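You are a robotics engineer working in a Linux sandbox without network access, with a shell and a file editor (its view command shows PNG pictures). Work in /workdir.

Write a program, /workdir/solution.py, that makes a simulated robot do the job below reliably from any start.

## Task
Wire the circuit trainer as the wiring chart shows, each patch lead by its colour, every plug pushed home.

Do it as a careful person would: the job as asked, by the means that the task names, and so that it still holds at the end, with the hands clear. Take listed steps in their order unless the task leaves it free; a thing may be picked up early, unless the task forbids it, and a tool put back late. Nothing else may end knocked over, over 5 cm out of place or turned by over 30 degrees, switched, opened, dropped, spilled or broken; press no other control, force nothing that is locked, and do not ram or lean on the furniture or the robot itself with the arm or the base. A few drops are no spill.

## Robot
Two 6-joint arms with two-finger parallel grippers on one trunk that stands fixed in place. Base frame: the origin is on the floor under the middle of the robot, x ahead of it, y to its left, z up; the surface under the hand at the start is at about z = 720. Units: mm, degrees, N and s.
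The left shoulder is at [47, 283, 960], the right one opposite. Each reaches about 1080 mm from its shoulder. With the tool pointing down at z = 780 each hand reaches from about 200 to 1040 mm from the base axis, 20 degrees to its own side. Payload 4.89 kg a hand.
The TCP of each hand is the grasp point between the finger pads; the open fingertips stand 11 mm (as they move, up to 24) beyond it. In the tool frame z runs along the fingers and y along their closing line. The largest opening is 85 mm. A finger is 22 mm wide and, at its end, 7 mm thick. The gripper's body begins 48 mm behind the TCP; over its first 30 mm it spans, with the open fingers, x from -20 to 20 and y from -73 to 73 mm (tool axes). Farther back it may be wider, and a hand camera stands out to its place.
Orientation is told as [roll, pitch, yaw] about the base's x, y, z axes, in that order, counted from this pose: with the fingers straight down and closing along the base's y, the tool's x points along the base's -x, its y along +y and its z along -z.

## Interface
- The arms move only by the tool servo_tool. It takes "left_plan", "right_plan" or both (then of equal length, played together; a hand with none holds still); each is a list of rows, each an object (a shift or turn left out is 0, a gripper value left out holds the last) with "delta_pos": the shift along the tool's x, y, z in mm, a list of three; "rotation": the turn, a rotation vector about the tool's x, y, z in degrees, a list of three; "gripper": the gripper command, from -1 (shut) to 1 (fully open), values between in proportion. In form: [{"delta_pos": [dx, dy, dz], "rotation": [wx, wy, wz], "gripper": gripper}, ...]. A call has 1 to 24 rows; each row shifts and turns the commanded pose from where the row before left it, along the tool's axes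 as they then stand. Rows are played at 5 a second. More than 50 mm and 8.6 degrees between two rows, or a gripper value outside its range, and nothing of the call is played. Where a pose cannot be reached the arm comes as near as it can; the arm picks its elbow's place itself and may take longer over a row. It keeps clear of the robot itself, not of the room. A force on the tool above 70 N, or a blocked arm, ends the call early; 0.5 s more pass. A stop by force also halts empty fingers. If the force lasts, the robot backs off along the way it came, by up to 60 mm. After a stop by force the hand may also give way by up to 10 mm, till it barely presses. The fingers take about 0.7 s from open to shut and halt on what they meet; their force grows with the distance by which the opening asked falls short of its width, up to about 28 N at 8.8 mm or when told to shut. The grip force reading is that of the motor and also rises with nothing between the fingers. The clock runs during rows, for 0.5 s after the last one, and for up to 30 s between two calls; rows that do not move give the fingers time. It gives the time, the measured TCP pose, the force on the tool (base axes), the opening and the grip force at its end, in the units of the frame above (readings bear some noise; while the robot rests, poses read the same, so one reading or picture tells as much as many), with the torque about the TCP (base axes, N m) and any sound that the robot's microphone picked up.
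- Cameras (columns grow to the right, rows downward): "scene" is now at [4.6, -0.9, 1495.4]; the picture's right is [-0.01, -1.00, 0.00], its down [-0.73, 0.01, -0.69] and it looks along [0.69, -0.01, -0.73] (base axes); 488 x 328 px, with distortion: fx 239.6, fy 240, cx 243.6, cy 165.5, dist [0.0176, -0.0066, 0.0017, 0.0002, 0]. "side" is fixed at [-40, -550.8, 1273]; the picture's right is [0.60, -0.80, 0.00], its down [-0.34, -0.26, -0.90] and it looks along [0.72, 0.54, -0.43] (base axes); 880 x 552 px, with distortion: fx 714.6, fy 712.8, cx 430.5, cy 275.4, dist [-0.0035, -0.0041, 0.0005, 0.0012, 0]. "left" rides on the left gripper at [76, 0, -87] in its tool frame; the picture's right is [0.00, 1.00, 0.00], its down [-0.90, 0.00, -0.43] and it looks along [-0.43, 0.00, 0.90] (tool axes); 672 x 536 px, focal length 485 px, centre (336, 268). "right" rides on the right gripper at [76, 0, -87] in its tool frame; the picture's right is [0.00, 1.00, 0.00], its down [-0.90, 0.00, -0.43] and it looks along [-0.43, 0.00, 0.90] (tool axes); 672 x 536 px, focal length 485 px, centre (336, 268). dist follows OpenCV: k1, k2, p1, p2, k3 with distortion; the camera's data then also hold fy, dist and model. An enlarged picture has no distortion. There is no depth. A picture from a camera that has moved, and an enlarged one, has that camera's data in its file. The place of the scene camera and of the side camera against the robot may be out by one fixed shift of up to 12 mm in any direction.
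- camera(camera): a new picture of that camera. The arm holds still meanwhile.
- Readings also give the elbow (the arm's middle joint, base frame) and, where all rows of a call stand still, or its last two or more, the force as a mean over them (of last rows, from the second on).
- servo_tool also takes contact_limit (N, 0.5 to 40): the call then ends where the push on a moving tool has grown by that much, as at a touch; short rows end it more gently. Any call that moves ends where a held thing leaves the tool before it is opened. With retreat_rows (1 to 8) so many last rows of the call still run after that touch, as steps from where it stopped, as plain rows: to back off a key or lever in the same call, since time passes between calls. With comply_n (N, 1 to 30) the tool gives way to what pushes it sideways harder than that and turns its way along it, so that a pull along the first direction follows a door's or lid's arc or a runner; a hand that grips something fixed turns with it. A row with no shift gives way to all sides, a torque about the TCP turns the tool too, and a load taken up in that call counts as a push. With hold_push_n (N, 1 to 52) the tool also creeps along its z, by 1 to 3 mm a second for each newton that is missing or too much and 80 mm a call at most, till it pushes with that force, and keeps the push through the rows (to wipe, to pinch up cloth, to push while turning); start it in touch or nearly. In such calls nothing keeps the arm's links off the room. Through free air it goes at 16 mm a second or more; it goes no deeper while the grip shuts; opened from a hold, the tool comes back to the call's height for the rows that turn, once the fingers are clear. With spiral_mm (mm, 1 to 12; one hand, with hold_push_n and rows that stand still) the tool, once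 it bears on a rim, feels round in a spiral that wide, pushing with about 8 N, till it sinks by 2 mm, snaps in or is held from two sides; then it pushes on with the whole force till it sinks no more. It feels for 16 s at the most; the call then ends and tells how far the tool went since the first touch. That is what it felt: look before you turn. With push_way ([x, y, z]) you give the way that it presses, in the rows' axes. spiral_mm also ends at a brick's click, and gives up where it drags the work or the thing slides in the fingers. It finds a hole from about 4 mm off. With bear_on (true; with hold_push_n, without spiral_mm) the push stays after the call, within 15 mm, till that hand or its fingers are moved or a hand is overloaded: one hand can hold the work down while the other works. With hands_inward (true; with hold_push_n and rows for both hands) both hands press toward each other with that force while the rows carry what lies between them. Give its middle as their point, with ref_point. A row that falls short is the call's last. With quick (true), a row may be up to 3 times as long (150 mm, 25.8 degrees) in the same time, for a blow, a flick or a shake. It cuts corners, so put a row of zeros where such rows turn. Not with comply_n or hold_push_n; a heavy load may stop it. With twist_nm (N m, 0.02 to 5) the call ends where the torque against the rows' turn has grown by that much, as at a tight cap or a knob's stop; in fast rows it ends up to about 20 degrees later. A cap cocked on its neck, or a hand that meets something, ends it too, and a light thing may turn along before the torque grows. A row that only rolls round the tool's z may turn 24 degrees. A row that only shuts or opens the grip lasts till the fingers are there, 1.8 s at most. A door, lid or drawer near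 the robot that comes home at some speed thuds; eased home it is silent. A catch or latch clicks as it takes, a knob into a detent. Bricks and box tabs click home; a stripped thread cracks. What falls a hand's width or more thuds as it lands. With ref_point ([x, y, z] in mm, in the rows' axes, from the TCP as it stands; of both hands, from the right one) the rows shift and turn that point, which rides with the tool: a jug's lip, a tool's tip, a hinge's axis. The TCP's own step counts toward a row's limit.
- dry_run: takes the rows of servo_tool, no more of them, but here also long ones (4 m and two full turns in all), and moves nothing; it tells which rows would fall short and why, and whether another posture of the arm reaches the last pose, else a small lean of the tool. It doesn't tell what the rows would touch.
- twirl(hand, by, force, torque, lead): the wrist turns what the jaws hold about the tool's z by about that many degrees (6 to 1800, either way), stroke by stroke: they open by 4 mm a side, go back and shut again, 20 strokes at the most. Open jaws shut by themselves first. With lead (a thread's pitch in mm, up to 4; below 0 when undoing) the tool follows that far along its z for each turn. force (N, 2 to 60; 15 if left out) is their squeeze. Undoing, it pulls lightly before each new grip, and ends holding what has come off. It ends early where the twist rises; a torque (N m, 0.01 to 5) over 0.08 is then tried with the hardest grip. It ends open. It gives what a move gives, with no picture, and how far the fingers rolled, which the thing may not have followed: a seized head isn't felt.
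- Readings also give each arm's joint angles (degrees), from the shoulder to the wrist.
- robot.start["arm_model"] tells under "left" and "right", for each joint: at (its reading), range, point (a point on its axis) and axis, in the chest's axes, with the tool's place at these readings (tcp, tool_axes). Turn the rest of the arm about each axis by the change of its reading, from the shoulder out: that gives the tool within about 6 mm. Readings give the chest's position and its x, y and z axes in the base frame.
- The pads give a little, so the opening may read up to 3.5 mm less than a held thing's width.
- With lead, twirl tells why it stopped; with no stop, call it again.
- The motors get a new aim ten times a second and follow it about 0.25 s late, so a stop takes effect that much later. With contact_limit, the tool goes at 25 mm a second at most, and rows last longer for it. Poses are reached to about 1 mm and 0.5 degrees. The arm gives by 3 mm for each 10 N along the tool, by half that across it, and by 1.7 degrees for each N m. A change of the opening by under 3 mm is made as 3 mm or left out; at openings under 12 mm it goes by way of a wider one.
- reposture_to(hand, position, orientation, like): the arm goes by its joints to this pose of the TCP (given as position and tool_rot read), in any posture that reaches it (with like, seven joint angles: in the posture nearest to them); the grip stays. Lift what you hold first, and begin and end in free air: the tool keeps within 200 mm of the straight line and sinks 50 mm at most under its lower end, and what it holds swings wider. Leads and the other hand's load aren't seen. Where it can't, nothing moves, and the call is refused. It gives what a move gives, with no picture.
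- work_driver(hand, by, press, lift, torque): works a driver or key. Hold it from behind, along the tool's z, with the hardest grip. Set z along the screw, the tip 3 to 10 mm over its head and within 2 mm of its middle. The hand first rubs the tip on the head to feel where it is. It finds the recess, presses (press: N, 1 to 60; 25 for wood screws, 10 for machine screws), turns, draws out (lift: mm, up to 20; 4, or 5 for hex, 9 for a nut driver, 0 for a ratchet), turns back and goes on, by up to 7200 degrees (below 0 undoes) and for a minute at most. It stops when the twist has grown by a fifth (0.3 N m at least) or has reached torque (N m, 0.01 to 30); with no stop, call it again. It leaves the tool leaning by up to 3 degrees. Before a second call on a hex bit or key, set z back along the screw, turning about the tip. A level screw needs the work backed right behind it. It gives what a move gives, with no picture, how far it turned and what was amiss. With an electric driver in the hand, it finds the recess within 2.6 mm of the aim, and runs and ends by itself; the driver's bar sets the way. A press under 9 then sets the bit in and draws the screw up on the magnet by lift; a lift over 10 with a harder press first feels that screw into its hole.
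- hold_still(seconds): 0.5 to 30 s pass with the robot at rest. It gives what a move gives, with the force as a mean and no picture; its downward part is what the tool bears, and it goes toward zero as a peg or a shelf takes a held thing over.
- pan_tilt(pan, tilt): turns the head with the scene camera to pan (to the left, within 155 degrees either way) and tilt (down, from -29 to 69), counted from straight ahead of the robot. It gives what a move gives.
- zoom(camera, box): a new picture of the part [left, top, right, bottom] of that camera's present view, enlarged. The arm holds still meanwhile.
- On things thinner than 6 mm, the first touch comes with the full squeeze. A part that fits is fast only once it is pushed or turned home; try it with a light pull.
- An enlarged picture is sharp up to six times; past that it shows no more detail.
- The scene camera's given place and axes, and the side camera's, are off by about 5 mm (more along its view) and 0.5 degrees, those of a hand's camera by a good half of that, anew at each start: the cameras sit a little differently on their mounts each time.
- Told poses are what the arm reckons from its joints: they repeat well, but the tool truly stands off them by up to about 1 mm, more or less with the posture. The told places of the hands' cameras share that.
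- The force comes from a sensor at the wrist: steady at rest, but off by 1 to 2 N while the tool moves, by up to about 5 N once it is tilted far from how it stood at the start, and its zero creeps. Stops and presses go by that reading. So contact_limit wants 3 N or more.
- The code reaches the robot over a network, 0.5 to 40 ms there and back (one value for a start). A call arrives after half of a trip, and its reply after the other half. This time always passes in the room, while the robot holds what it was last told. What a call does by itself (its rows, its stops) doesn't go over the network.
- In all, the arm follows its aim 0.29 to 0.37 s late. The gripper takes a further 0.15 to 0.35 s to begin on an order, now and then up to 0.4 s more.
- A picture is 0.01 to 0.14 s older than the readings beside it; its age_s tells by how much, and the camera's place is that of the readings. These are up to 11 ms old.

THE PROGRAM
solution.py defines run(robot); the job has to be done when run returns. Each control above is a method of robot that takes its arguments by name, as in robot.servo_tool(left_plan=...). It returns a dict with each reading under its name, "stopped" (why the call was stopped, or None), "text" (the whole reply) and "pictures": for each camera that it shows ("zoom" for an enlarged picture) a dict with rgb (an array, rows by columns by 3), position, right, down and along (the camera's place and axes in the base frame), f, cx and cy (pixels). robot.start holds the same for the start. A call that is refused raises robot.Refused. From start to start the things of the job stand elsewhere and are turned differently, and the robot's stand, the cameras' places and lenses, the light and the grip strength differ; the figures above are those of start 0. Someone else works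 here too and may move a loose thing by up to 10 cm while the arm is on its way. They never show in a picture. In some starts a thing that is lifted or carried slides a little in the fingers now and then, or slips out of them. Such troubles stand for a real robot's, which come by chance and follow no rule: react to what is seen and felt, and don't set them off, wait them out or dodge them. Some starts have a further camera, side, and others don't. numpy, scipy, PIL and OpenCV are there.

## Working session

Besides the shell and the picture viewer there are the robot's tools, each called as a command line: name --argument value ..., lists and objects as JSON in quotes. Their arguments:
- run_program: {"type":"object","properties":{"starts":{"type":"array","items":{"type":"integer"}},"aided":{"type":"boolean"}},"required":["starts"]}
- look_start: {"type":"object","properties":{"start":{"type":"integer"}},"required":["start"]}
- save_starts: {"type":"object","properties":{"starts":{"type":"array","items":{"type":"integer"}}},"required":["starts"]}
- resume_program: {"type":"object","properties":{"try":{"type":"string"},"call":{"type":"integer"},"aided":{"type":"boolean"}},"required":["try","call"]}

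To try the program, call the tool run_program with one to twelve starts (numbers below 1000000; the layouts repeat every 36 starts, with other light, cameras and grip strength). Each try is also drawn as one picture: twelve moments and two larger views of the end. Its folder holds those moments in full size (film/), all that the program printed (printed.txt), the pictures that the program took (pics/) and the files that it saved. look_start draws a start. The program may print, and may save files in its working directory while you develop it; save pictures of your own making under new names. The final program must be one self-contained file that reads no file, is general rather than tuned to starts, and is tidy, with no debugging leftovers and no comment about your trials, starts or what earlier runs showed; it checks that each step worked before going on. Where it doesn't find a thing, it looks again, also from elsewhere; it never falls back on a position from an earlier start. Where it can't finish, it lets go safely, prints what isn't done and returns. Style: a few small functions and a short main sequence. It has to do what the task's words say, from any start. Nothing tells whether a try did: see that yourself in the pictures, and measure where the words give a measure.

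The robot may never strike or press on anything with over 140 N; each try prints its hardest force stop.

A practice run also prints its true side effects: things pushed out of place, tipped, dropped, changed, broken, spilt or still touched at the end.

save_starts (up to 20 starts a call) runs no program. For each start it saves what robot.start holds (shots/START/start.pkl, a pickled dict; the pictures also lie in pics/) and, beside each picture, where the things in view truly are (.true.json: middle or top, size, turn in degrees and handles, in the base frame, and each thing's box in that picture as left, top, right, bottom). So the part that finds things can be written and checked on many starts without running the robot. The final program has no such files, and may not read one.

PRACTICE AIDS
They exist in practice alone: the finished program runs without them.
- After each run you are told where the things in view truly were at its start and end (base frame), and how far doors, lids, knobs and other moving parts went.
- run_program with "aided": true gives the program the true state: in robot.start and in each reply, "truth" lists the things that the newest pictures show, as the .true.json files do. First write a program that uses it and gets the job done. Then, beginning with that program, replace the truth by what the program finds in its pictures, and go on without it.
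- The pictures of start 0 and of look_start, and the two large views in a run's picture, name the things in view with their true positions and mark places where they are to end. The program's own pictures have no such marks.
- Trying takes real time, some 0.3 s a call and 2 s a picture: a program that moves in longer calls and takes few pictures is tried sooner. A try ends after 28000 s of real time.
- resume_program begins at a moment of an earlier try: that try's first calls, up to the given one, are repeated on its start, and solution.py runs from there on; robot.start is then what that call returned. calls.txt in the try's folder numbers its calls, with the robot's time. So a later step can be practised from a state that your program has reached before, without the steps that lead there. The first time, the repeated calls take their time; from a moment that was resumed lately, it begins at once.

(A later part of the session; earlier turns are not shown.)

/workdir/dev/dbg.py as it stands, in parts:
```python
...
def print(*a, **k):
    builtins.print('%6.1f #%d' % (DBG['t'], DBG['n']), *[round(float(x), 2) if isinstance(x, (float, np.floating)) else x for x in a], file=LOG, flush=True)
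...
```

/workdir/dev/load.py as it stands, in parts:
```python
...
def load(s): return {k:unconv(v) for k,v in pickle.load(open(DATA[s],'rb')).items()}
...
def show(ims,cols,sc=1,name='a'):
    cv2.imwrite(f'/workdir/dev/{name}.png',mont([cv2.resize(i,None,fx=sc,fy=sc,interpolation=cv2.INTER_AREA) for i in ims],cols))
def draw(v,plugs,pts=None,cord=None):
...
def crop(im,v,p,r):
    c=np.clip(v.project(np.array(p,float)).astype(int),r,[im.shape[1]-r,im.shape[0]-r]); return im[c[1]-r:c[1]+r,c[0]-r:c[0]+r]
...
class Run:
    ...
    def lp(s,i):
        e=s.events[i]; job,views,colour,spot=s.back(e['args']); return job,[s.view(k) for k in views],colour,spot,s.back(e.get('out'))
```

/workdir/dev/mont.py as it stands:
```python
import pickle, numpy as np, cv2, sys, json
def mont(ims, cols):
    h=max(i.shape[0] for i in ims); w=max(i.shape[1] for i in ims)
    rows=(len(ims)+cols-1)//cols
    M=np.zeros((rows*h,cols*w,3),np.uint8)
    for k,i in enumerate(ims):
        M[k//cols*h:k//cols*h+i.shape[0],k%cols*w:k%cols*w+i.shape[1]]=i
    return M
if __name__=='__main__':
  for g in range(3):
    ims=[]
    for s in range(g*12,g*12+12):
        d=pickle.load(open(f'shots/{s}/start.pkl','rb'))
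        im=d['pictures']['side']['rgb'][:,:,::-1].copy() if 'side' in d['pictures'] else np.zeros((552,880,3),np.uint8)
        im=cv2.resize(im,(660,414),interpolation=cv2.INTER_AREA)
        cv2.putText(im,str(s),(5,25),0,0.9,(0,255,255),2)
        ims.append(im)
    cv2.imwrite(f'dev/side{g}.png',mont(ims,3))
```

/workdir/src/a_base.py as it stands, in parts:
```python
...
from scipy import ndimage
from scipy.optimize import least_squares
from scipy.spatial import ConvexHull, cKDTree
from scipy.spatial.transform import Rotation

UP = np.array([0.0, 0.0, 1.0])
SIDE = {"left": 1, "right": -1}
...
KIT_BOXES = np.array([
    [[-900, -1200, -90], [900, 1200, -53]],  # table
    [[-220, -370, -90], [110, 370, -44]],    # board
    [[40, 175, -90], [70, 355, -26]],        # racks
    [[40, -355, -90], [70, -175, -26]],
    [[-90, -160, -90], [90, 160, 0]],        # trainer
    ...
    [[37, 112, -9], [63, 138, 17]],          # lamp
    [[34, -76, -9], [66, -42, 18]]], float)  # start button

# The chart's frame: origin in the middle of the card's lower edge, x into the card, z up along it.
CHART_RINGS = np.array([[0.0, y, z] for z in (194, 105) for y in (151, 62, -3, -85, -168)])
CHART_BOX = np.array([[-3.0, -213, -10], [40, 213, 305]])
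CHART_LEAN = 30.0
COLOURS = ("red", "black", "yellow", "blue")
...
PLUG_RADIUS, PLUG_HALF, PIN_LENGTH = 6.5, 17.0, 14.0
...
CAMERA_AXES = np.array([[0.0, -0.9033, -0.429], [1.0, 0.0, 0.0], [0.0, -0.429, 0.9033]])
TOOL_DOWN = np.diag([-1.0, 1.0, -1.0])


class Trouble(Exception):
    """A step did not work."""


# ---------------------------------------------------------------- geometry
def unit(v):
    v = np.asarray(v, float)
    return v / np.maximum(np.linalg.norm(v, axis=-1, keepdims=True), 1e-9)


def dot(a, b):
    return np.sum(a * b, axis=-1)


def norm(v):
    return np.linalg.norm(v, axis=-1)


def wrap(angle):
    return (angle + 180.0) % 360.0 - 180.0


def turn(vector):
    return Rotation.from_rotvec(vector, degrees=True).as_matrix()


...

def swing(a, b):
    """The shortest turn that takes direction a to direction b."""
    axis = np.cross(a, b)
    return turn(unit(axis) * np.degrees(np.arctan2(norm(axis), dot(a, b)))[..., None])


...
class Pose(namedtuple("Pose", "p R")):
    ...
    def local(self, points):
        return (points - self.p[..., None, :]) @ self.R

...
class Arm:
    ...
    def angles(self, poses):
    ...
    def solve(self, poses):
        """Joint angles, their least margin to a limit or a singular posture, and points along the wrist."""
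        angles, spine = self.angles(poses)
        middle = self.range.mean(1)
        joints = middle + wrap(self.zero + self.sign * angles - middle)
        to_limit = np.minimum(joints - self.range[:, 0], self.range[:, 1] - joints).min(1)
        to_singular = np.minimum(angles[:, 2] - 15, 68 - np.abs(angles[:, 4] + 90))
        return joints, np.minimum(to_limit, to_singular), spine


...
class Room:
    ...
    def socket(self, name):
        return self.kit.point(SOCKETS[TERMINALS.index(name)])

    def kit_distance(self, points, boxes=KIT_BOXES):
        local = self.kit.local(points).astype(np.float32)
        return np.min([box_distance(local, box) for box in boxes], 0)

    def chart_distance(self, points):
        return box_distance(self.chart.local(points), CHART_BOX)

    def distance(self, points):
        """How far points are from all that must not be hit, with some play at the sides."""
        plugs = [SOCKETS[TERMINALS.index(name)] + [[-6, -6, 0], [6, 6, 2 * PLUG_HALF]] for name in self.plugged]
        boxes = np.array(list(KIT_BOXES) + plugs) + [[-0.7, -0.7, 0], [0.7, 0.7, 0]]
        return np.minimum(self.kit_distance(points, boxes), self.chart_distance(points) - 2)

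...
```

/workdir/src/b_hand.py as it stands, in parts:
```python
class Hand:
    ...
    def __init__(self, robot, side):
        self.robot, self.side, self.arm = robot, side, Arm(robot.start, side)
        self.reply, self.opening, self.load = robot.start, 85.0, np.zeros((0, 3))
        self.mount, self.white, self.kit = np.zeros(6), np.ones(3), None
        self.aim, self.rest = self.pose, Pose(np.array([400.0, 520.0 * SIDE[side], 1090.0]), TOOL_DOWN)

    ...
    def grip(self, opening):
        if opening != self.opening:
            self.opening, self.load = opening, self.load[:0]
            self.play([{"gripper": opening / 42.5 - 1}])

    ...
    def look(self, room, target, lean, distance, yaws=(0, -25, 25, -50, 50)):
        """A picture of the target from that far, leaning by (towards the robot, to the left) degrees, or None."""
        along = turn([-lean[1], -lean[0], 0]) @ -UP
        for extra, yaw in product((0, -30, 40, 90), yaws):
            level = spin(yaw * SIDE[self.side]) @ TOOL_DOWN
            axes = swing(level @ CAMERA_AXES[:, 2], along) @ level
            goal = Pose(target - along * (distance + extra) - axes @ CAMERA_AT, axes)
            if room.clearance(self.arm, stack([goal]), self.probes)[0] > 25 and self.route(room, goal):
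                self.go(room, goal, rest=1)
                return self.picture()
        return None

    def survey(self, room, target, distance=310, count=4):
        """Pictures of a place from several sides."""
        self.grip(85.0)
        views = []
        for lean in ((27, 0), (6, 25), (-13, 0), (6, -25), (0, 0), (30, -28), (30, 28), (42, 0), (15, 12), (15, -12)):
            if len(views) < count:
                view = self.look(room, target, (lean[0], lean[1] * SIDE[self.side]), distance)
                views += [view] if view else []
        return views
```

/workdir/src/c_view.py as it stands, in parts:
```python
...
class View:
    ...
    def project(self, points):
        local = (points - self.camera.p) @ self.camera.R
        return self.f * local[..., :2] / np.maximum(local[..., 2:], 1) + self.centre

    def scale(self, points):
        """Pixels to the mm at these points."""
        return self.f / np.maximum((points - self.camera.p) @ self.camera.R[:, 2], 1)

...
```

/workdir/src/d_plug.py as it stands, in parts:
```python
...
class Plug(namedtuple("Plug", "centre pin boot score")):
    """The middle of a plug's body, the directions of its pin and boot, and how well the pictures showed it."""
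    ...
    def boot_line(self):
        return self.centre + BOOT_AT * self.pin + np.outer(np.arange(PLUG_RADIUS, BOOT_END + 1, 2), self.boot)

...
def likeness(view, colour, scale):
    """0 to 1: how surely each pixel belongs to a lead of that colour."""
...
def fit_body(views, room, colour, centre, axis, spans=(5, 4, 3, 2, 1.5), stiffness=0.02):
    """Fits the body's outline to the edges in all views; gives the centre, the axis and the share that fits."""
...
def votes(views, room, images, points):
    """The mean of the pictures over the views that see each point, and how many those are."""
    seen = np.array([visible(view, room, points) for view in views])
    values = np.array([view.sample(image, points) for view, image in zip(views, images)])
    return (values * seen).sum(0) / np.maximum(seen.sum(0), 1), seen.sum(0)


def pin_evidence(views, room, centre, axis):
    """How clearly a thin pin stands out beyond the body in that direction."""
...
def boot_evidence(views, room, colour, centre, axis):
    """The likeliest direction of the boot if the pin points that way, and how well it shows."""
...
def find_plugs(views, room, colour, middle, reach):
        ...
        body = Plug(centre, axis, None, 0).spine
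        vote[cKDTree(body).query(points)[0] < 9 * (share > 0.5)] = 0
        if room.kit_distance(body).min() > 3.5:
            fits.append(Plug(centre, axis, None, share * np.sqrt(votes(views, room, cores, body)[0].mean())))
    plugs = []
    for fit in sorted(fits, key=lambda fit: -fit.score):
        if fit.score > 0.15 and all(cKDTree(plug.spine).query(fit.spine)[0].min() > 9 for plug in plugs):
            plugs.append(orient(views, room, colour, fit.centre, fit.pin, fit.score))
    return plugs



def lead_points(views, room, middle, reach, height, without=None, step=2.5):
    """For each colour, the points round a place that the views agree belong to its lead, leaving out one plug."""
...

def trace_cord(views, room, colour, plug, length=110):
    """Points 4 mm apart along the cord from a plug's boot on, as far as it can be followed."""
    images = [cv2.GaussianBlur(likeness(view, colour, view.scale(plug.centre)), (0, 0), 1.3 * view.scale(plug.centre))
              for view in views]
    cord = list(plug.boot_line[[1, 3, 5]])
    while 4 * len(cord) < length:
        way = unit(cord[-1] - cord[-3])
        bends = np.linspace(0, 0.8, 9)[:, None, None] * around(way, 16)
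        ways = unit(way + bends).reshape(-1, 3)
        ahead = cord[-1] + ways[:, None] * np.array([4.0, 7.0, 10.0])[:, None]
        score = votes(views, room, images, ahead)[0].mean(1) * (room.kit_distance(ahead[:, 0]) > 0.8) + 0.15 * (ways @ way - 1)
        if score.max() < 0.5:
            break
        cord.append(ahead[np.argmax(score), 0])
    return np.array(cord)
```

View /workdir/dev/a.png

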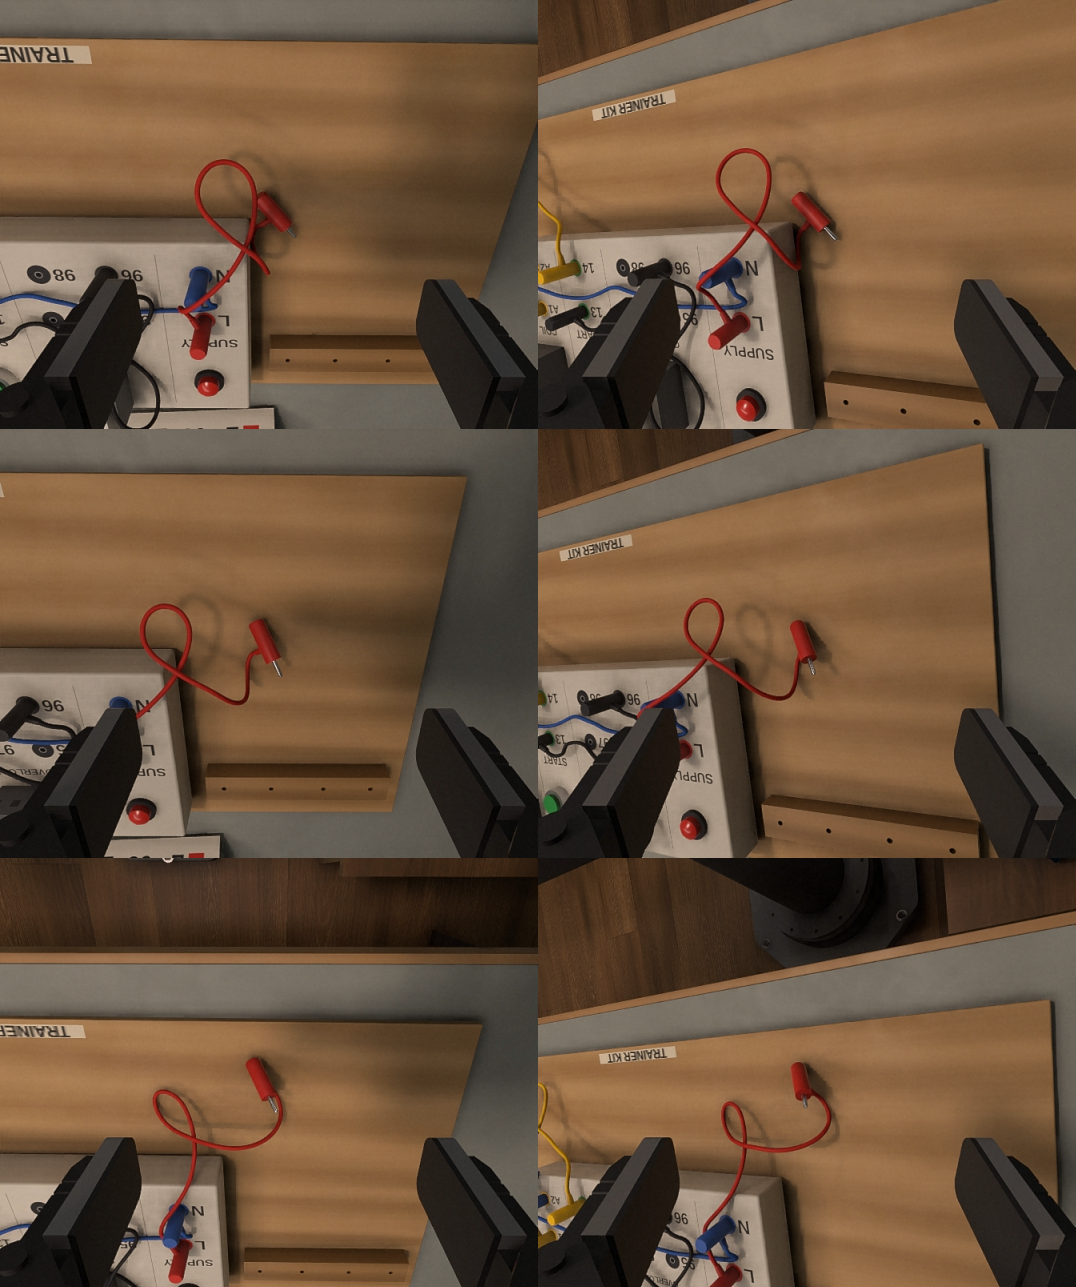

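```bash
cd /workdir; grep PLAN runs/010_start1/dbg.txt | grep -v None | cut -c1-130; cat dev/t_plan.py; cat > dev/t_x.py <<'E'
exec(open('/workdir/dev/load.py').read())
def cord_pieces(points):
    tree, pieces, left = cKDTree(points), [], np.ones(len(points), bool)
    while left.any():
        index = np.argmax(left)
        middle = points[tree.query_ball_point(points[index], 6)].mean(0)
        left[tree.query_ball_point(points[index], 8)] = False
        near = points[tree.query_ball_point(middle, 11)]
        if len(near) > 10:
            spread, axes = np.linalg.eigh(np.cov(near.T))
            if spread[2] > 20 and spread[1] < 0.4 * spread[2] and spread[0] < 4:
                pieces.append((middle + (near.mean(0) - middle) / 2, axes[:, 2]))
    return pieces
ims=[]
for name in ('010_start1','010_start30'):
  R=Run(name)
  for e in R.events:
    if e['name']=='loose_plugs' and e.get('out') and (e['i']<90):
        job,views,colour,spot,old=R.lp(e['i']); room=job.room
        for p in old[:1]:
            t=time.time(); pts=lead_points(views,room,p.centre,130,110,p)[colour]; t1=time.time()-t
            P=cord_pieces(pts); cord=trace_cord(views,room,colour,p)
            if not P: print(name,e['i'],colour,'none',len(cord)); continue
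            c=np.array([q[0] for q in P]); dense=np.concatenate([np.linspace(a,b,8) for a,b in zip(cord,cord[1:])])
            d,i=cKDTree(dense).query(c); m=(d<6)&(i>0)&(i<len(dense)-1)
            print(name,e['i'],colour,len(P),len(cord),'match',m.sum(),'d %.1f dz %.1f first %.0f t %.1f'%(d[m].mean(),(c-dense[i])[m,2].mean(),norm(c-p.boot_line[-1]).min(),t1))
            if colour=='black' and len(ims)<8:
                im=draw(views[0],[p])
                for q,w in P: cv2.line(im,*[tuple(views[0].project(x).round().astype(int)) for x in (q-3*w,q+3*w)],(0,255,255),2)
                ims.append(crop(im,views[0],p.centre,200))
show(ims,4,0.85)
E
python dev/t_x.py 2>&1 | grep -v Warn | grep -v "ret = "
```

```text
  84.1 #58 e8 PLAN right blue [  68. -381.  -43.] -> A2 body cost 5.0/3.8 lean 29 open 17 boot [-1.   0.3]
 196.9 #107 e19 PLAN right blue [ -32. -306.  -38.] -> N body cost 5.1/4.7 lean 45 open 22 boot [-1. -0.]
 226.6 #125 e23 PLAN right blue [ -34. -313.  -38.] -> N body cost 7.2/6.3 lean -59 open 22 boot [-0.3  1. ]
 306.0 #156 e30 PLAN left black [119. 229. -42.] -> 96 body cost 13.6/12.0 lean 59 open 17 boot [-0.5  0.9]
 442.7 #221 e43 PLAN left black [-54. 217. -38.] -> 13 body cost 4.7/3.7 lean 45 open 22 boot [-0.6  0.8]
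 515.0 #259 e52 PLAN right yellow [  56. -240.  -10.] -> 14 body cost 0.7/0.7 lean 0 open 22 boot [-1.   0.1]
 584.8 #293 e60 PLAN right yellow [  55. -192.   -9.] -> A1 body cost 1.0/0.7 lean 0 open 22 boot [-0.9 -0.4]
 700.1 #351 e73 PLAN left red [  6. 400. -46.] -> L body cost 3.2/1.8 lean 29 open 22 boot [-0.9 -0.5]
 816.4 #409 e85 PLAN left red [-101.  233.  -32.] -> 95 body cost 10.0/6.4 lean 59 open 17 boot [ 0.6 -0.8]
exec(open('/workdir/dev/load.py').read())
class R: pass
WIR={'red':('L','95'),'black':('13','96'),'yellow':('A1','14'),'blue':('N','A2')}
for s in (eval(sys.argv[1]) if len(sys.argv)>1 else sorted(DATA)):
    D=load(s); ch=refit_chart(D); rb=R(); rb.start=pickle.load(open(f'/workdir/shots/{s}/start.pkl','rb'))
    for col in COLOURS:
        side='left' if col in('red','black') else 'right'
        room=Room(D['kit',side],ch); hand=Hand(rb,side)
        T=[t for t in D['truth'] if t['name']==col+' patch plug']
        views=[v for v in D['close',col] if v]
        plugs=find_plugs(views,room,col,np.array(T[0]['centre']),60)
        p=min(plugs,key=lambda p:norm(p.centre-T[0]['centre']))
        leads=np.concatenate(list(lead_points(views,room,p.centre,90,100,p).values()))
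        t=time.time(); G=body_grasps(hand,room,p,leads); t1=time.time()
        best=[]
        for term in WIR[col]:
            c=[(g.cost+seating_costs(hand,room,p.within(g.pose),term,np.zeros((0,3)),set()).min(),k) for k,g in enumerate(G)]
            if c:
                c,k=min(c); h=p.within(G[k].pose); best.append('%.1f(%.1f,%d)'%(c,G[k].cost,round(np.degrees(np.arctan2(h.pin[0],h.pin[2])))))
        t2=time.time()
        A=body_grasps(hand,room,p,leads,False); C=cord_grasps(hand,room,p,trace_cord(views,room,col,p),leads)
        print(s,col,room.kit.local(p.centre[None])[0].round(),(p.pin@room.kit.R).round(1),best,'any %.1f cord %.1f'%(A[0].cost if A else 99,C[0].cost if C else 99),'t %.1f %.1f %.1f'%(t1-t,t2-t1,time.time()-t2))
  print(name,e['i'],colour,len(P),len(cord),'match',m.sum(),'d %.1f dz %.1f first %.0f t %.1f'%(d[m].mean(),(c-dense[i])[m,2].mean(),norm(c-p.boot_line[-1]).min(),t1))
010_start1 2 black 37 28 match 4 d 1.8 dz -0.0 first 19 t 1.1
010_start1 3 red 37 28 match 10 d 1.6 dz 1.3 first 21 t 1.5
010_start1 5 blue 44 7 match 0 d nan dz nan first 31 t 1.1
010_start1 6 yellow 26 28 match 10 d 1.0 dz 0.9 first 13 t 1.2
010_start1 13 blue 22 28 match 17 d 1.0 dz -0.2 first 10 t 1.6
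010_start1 17 blue 24 28 match 13 d 1.0 dz -0.7 first 8 t 1.0
010_start1 21 blue 21 6 match 0 d nan dz nan first 20 t 1.7
010_start1 28 black 55 28 match 8 d 1.2 dz -0.2 first 21 t 1.1
010_start1 35 black 12 28 match 5 d 0.9 dz 0.1 first 14 t 1.2
010_start1 38 black 34 28 match 11 d 1.6 dz -0.2 first 9 t 1.2
010_start1 41 black 33 9 match 0 d nan dz nan first 23 t 1.6
010_start1 50 yellow 32 28 match 13 d 0.9 dz 0.6 first 13 t 2.3
010_start1 58 yellow 21 28 match 13 d 0.9 dz 0.6 first 10 t 1.2
010_start1 65 red 33 4 match 0 d nan dz nan first 12 t 1.3
010_start1 68 red 28 28 match 11 d 2.1 dz 2.0 first 13 t 1.4
010_start1 71 red 34 28 match 3 d 2.7 dz 0.3 first 14 t 1.0
010_start1 78 red 9 28 match 9 d 1.8 dz 0.2 first 15 t 1.3
010_start1 79 red 43 28 match 10 d 1.4 dz 0.9 first 12 t 1.3
010_start1 83 red 37 28 match 11 d 1.2 dz 0.5 first 15 t 1.0
010_start1 86 red 35 28 match 10 d 0.5 dz 0.0 first 17 t 1.0
010_start30 2 black 40 3 match 0 d nan dz nan first 22 t 2.3
010_start30 4 red 49 28 match 10 d 1.2 dz -0.0 first 12 t 0.9
010_start30 5 blue 26 3 match 0 d nan dz nan first 17 t 1.4
010_start30 6 yellow 58 28 match 14 d 1.2 dz 0.8 first 15 t 1.1
010_start30 14 blue 25 28 match 12 d 1.4 dz -0.7 first 19 t 1.2
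010_start30 17 blue 43 9 match 0 d nan dz nan first 18 t 1.1
010_start30 21 blue 38 3 match 0 d nan dz nan first 12 t 1.6
010_start30 28 black 49 28 match 16 d 1.4 dz 0.9 first 10 t 1.5
010_start30 32 black 51 28 match 14 d 1.4 dz 0.9 first 11 t 1.7
010_start30 40 black 35 11 match 0 d nan dz nan first 37 t 2.1
010_start30 41 black 22 3 match 0 d nan dz nan first 82 t 1.0
010_start30 43 black 43 3 match 0 d nan dz nan first 30 t 1.5
010_start30 44 black 48 3 match 0 d nan dz nan first 9 t 0.9
010_start30 46 black 2 3 match 0 d nan dz nan first 20 t 1.3
010_start30 47 black 52 3 match 0 d nan dz nan first 10 t 1.1
010_start30 49 black 30 3 match 0 d nan dz nan first 15 t 1.0
010_start30 50 black 50 3 match 0 d nan dz nan first 13 t 1.1
010_start30 52 black 28 7 match 0 d nan dz nan first 48 t 0.9
010_start30 53 black 42 3 match 0 d nan dz nan first 14 t 1.0
010_start30 57 black 3 3 match 0 d nan dz nan first 106 t 1.5
010_start30 58 black 2 3 match 0 d nan dz nan first 22 t 1.8
010_start30 65 black 50 3 match 0 d nan dz nan first 9 t 1.1
010_start30 67 black 48 28 match 8 d 1.0 dz 0.8 first 25 t 1.8
010_start30 68 black 46 3 match 0 d nan dz nan first 16 t 1.0
010_start30 70 black 30 3 match 0 d nan dz nan first 12 t 1.0
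010_start30 71 black 50 3 match 0 d nan dz nan first 10 t 1.1
010_start30 73 black 8 8 match 0 d nan dz nan first 14 t 1.2
010_start30 74 black 47 3 match 0 d nan dz nan first 10 t 1.3
010_start30 76 black 47 3 match 0 d nan dz nan first 25 t 1.2
010_start30 78 black 47 3 match 0 d nan dz nan first 18 t 1.1
010_start30 79 black 47 3 match 0 d nan dz nan first 26 t 1.0
010_start30 81 black 31 3 match 0 d nan dz nan first 12 t 1.0
010_start30 82 black 38 3 match 0 d nan dz nan first 11 t 1.4
010_start30 84 black 1 7 match 0 d nan dz nan first 37 t 1.1
010_start30 85 black 45 3 match 0 d nan dz nan first 10 t 1.2
010_start30 87 black 29 23 match 0 d nan dz nan first 53 t 1.2
010_start30 88 black 41 3 match 0 d nan dz nan first 15 t 1.1
```

```bash
cd /workdir; ls -la dev/a.png src
```

```text
-rw-r--r-- 1 agent agent 1155238 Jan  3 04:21 dev/a.png

src:
total 84
drwxr-xr-x 2 agent agent  4096 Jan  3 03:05 .
drwxr-xr-x 9 agent agent  4096 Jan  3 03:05 ..
-rw-r--r-- 1 agent agent 11711 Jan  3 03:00 a_base.py
-rw-r--r-- 1 agent agent  5788 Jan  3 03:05 b_hand.py
-rw-r--r-- 1 agent agent  9149 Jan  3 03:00 c_view.py
-rw-r--r-- 1 agent agent 15244 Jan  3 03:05 d_plug.py
-rw-r--r-- 1 agent agent  7592 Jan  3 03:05 e_plan.py
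-rw-r--r-- 1 agent agent  5806 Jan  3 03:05 f_work.py
-rw-r--r-- 1 agent agent  8872 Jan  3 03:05 g_job.py
```

View /workdir/dev/a.png

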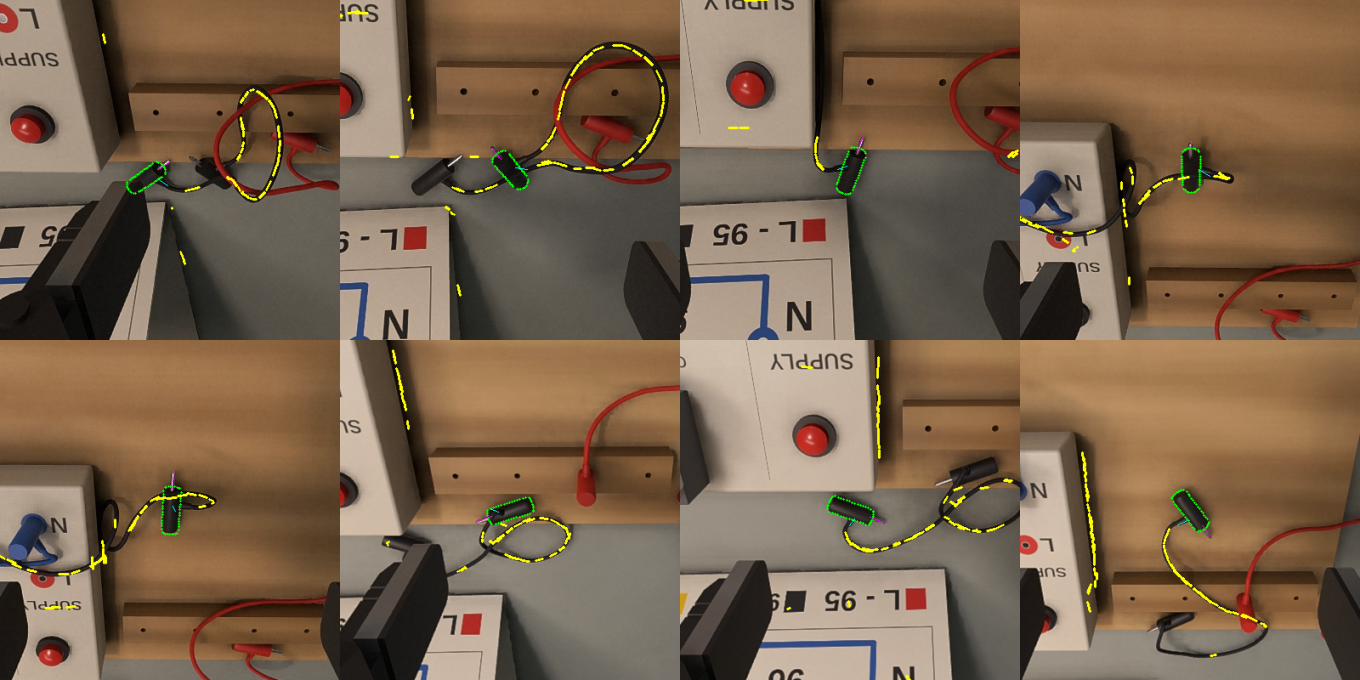

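```bash
cd /workdir; cp -r src dev/src_v1; python - <<'E'
import re
def sub(path, old, new):
    s=open(path).read(); assert s.count(old)==1,(path,old,s.count(old)); open(path,'w').write(s.replace(old,new))
A='src/a_base.py'
sub(A,"from scipy.optimize import least_squares\n","from scipy.optimize import least_squares\nfrom scipy.sparse.csgraph import dijkstra\n")
sub(A,"""    [[34, -76, -9], [66, -42, 18]]], float)  # start button
""","""    [[34, -76, -9], [66, -42, 18]]], float)  # start button
BOARD_Z = KIT_BOXES[1, 1, 2]
SURROUNDINGS = np.array([
    [[125, -1200, 600], [900, 1200, 1200]],          # wall shelves
    [[415, -1200, -90], [900, 1200, 1200]]], float)  # wall
""")
sub(A,"to_singular = np.minimum(angles[:, 2] - 15, 68 - np.abs(angles[:, 4] + 90))","to_singular = np.minimum(71 - np.abs(angles[:, 2] - 86), 68 - np.abs(angles[:, 4] + 90))")
sub(A,"boxes = np.array(list(KIT_BOXES) + plugs) + [[-0.7, -0.7, 0], [0.7, 0.7, 0]]","boxes = np.array([*KIT_BOXES, *SURROUNDINGS, *plugs]) + [[-0.7, -0.7, 0], [0.7, 0.7, 0]]")
sub(A,"def norm(v):\n    return np.linalg.norm(v, axis=-1)\n","def norm(v):\n    return np.linalg.norm(v, axis=-1)\n\n\ndef between(a, b):\n    return np.degrees(np.arctan2(norm(np.cross(a, b)), dot(a, b)))\n")
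sub(A,"""    axis = np.cross(a, b)
    return turn(unit(axis) * np.degrees(np.arctan2(norm(axis), dot(a, b)))[..., None])
""","""    return turn(unit(np.cross(a, b)) * np.minimum(between(a, b), most)[..., None])
""")
sub(A,'''def swing(a, b):
    """The shortest turn that takes direction a to direction b."""''','''def swing(a, b, most=180.0):
    """The shortest turn that takes direction a to direction b, or only so much of it."""''')
sub(A,"TOOL_DOWN = np.diag([-1.0, 1.0, -1.0])\n","""TOOL_DOWN = np.diag([-1.0, 1.0, -1.0])
GUARD = 12.0  # the push at which a careful move stops

# Where a survey looks from: the camera's lean towards the robot and towards its own side.
VIEWPOINTS = ((27, 0), (6, 25), (-13, 0), (6, -25), (0, 0), (30, -28), (30, 28), (42, 0), (15, 12), (15, -12))
FURTHER_VIEWPOINTS = ((30, 28), (0, 0), (-18, 22), (30, -28), (-18, -22), (0, 40), (42, 0), (0, -40), (-28, 0))
""")
B='src/b_hand.py'
sub(B,"1090.0]), TOOL_DOWN)","1060.0]), TOOL_DOWN)")
s=open(B).read(); i=s.index("    def survey(")
s=s[:i]+'''    def survey(self, room, target, distance=310, count=4, viewpoints=VIEWPOINTS):
        """Pictures of a place from several sides."""
        self.grip(85.0)
        views = []
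        for back, aside in viewpoints:
            view = len(views) < count and self.look(room, target, (back, aside * SIDE[self.side]), distance)
            views += [view] if view else []
        return views
'''
open(B,'w').write(s)
sub(B,"""        along = turn([-lean[1], -lean[0], 0]) @ -UP
""","""        along = turn([-lean[1], -lean[0], 0]) @ -UP
        if room.kit_distance(target - np.outer(np.arange(20, 200, 5), along)).min() < 0:
            return None
""")
D='src/d_plug.py'
s=open(D).read(); i=s.index("def trace_cord(")
s=s[:i]+'''def cord_pieces(points):
    """Places on a cord and its direction at each, as rows of six, from the points that belong to its lead."""
    tree, pieces, left = cKDTree(points), [], np.ones(len(points), bool)
    while left.any():
        seed = points[np.argmax(left)]
        left[tree.query_ball_point(seed, 8)] = False
        middle = points[tree.query_ball_point(seed, 6)].mean(0)
        near = points[tree.query_ball_point(middle, 11)]
        if len(near) > 10:
            spread, axes = np.linalg.eigh(np.cov(near.T))
            if spread[0] < 4 and spread[2] > max(20, 2.5 * spread[1]):
                pieces.append(np.r_[(middle + near.mean(0)) / 2, axes[:, 2]])
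    return np.reshape(pieces, (-1, 6))


def standing_plug(views, room, colour, terminal):
    """How well a lead's colour fills the space over a socket, and the plug that fits best there."""
    centre = room.socket(terminal) + PLUG_HALF * UP
    images = [likeness(view, colour, view.scale(centre)) for view in views]
    filled, count = votes(views, room, images, centre + np.outer(np.arange(0, 15, 2), UP))
    fits = [fit_body(views, room, colour, centre + lift * UP, -UP, (3, 2, 1.5, 1), 0.3) for lift in (0, 5, 10)]
    centre, pin, share = max(fits, key=lambda fit: fit[2])
    return filled.mean() if count.mean() > 1.5 else np.nan, Plug(centre, pin, None, share)
'''
s=s.replace("    return plugs\n\n\n\ndef lead_points","    return plugs\n\n\ndef lead_points")
open(D,'w').write(s)
E
cat > dev/t_x.py <<'E'
exec(open('/workdir/dev/load.py').read())
for name in ('010_start1','010_start30'):
  R=Run(name); print([e['i'] for e in R.events if e['name']=='check_panel'])
R=Run('010_start30')
for e in R.events:
    if e['name']=='loose_plugs' and e.get('out') and 39<e['i']<100:
        job,views,colour,spot,old=R.lp(e['i']); room=job.room
        T=np.array([t['centre'] for t in views[-1].truth if t['name']==colour+' patch plug'] or [[0,0,0]])
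        for p in old: 
            print(e['i'],colour,room.kit.local(p.centre[None])[0].round(),'s %.2f'%p.score,'err %.0f'%norm(T-p.centre).min(),'boot %.2f pin %.2f'%(boot_evidence(views,room,colour,p.centre,p.pin)[1],pin_evidence(views,room,p.centre,p.pin)),'kit %.1f chart %.1f'%(room.kit_distance(p.spine).min(),room.chart_distance(p.spine).min()))
E
python dev/t_x.py
```

```text
[0, 12, 27, 34, 49, 57, 64, 77]
[0, 13, 27, 39, 105, 114, 144, 152, 159]
40 black [-58.  64.  30.] s 0.50 err 22 boot 0.85 pin 0.30 kit 21.1 chart 262.8
41 black [ 76. 180. -38.] s 0.36 err 6 boot 0.85 pin 0.30 kit 5.5 chart 112.8
43 black [ 76. 179. -35.] s 0.36 err 8 boot 0.79 pin 0.43 kit 5.7 chart 114.2
44 black [ 76. 179. -38.] s 0.60 err 8 boot 0.92 pin 0.70 kit 4.7 chart 113.2
46 black [ 77. 184. -28.] s 0.51 err 11 boot 0.83 pin 0.76 kit 7.0 chart 114.2
47 black [ 76. 179. -37.] s 0.49 err 7 boot 0.90 pin 0.67 kit 4.8 chart 114.0
49 black [ 76. 178. -36.] s 0.44 err 8 boot 0.83 pin 0.68 kit 5.8 chart 113.2
50 black [ 76. 178. -35.] s 0.54 err 8 boot 0.74 pin 0.45 kit 4.5 chart 113.7
52 black [ 61. 169. -28.] s 0.38 err 26 boot 0.52 pin 0.30 kit 4.3 chart 122.6
53 black [ 76. 178. -37.] s 0.49 err 8 boot 0.87 pin 0.58 kit 4.0 chart 113.0
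57 black [202.  84. -16.] s 0.37 err 164 boot 0.29 pin 0.30 kit 27.4 chart 2.5
58 black [ 76. 179. -37.] s 0.48 err 7 boot 0.84 pin 0.53 kit 5.6 chart 112.7
65 black [ 76. 179. -38.] s 0.56 err 7 boot 0.91 pin 0.69 kit 4.5 chart 112.8
67 black [ 76. 179. -38.] s 0.48 err 7 boot 0.88 pin 0.94 kit 5.7 chart 113.2
68 black [ 75. 178. -36.] s 0.54 err 8 boot 0.88 pin 0.71 kit 5.3 chart 113.4
70 black [ 76. 178. -37.] s 0.50 err 8 boot 0.84 pin 0.64 kit 6.0 chart 113.5
71 black [ 76. 179. -37.] s 0.50 err 8 boot 0.92 pin 0.69 kit 4.5 chart 113.2
73 black [ 74. 173. -25.] s 0.45 err 19 boot 0.87 pin 0.30 kit 4.5 chart 116.5
74 black [ 76. 179. -38.] s 0.61 err 7 boot 0.91 pin 0.62 kit 4.1 chart 113.2
76 black [ 76. 178. -37.] s 0.49 err 8 boot 0.88 pin 0.61 kit 5.6 chart 112.9
78 black [ 76. 179. -37.] s 0.46 err 7 boot 0.89 pin 0.85 kit 5.6 chart 113.8
79 black [ 76. 179. -38.] s 0.57 err 7 boot 0.92 pin 0.73 kit 4.5 chart 113.1
81 black [ 76. 178. -37.] s 0.44 err 8 boot 0.84 pin 0.72 kit 5.9 chart 113.3
82 black [ 76. 178. -37.] s 0.51 err 8 boot 0.88 pin 0.66 kit 4.0 chart 113.3
84 black [ 74. 173. -24.] s 0.42 err 19 boot 0.84 pin 0.30 kit 5.0 chart 116.1
85 black [ 76. 178. -37.] s 0.54 err 8 boot 0.92 pin 0.67 kit 4.5 chart 112.8
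87 black [ 48. 174. -16.] s 0.53 err 38 boot 0.46 pin 0.30 kit 4.2 chart 136.0
88 black [ 76. 178. -38.] s 0.53 err 8 boot 0.92 pin 0.58 kit 3.8 chart 112.5
91 black [202.  84. -16.] s 0.39 err 163 boot 0.32 pin 0.30 kit 27.7 chart 3.0
92 black [ 77. 181. -29.] s 0.37 err 10 boot 0.70 pin 0.05 kit 6.4 chart 111.3
96 black [ 76. 179. -37.] s 0.50 err 7 boot 0.85 pin 0.70 kit 4.9 chart 112.9
99 black [-44. 235. -38.] s 0.68 err 7 boot 0.74 pin 0.92 kit 5.4 chart 221.4
```

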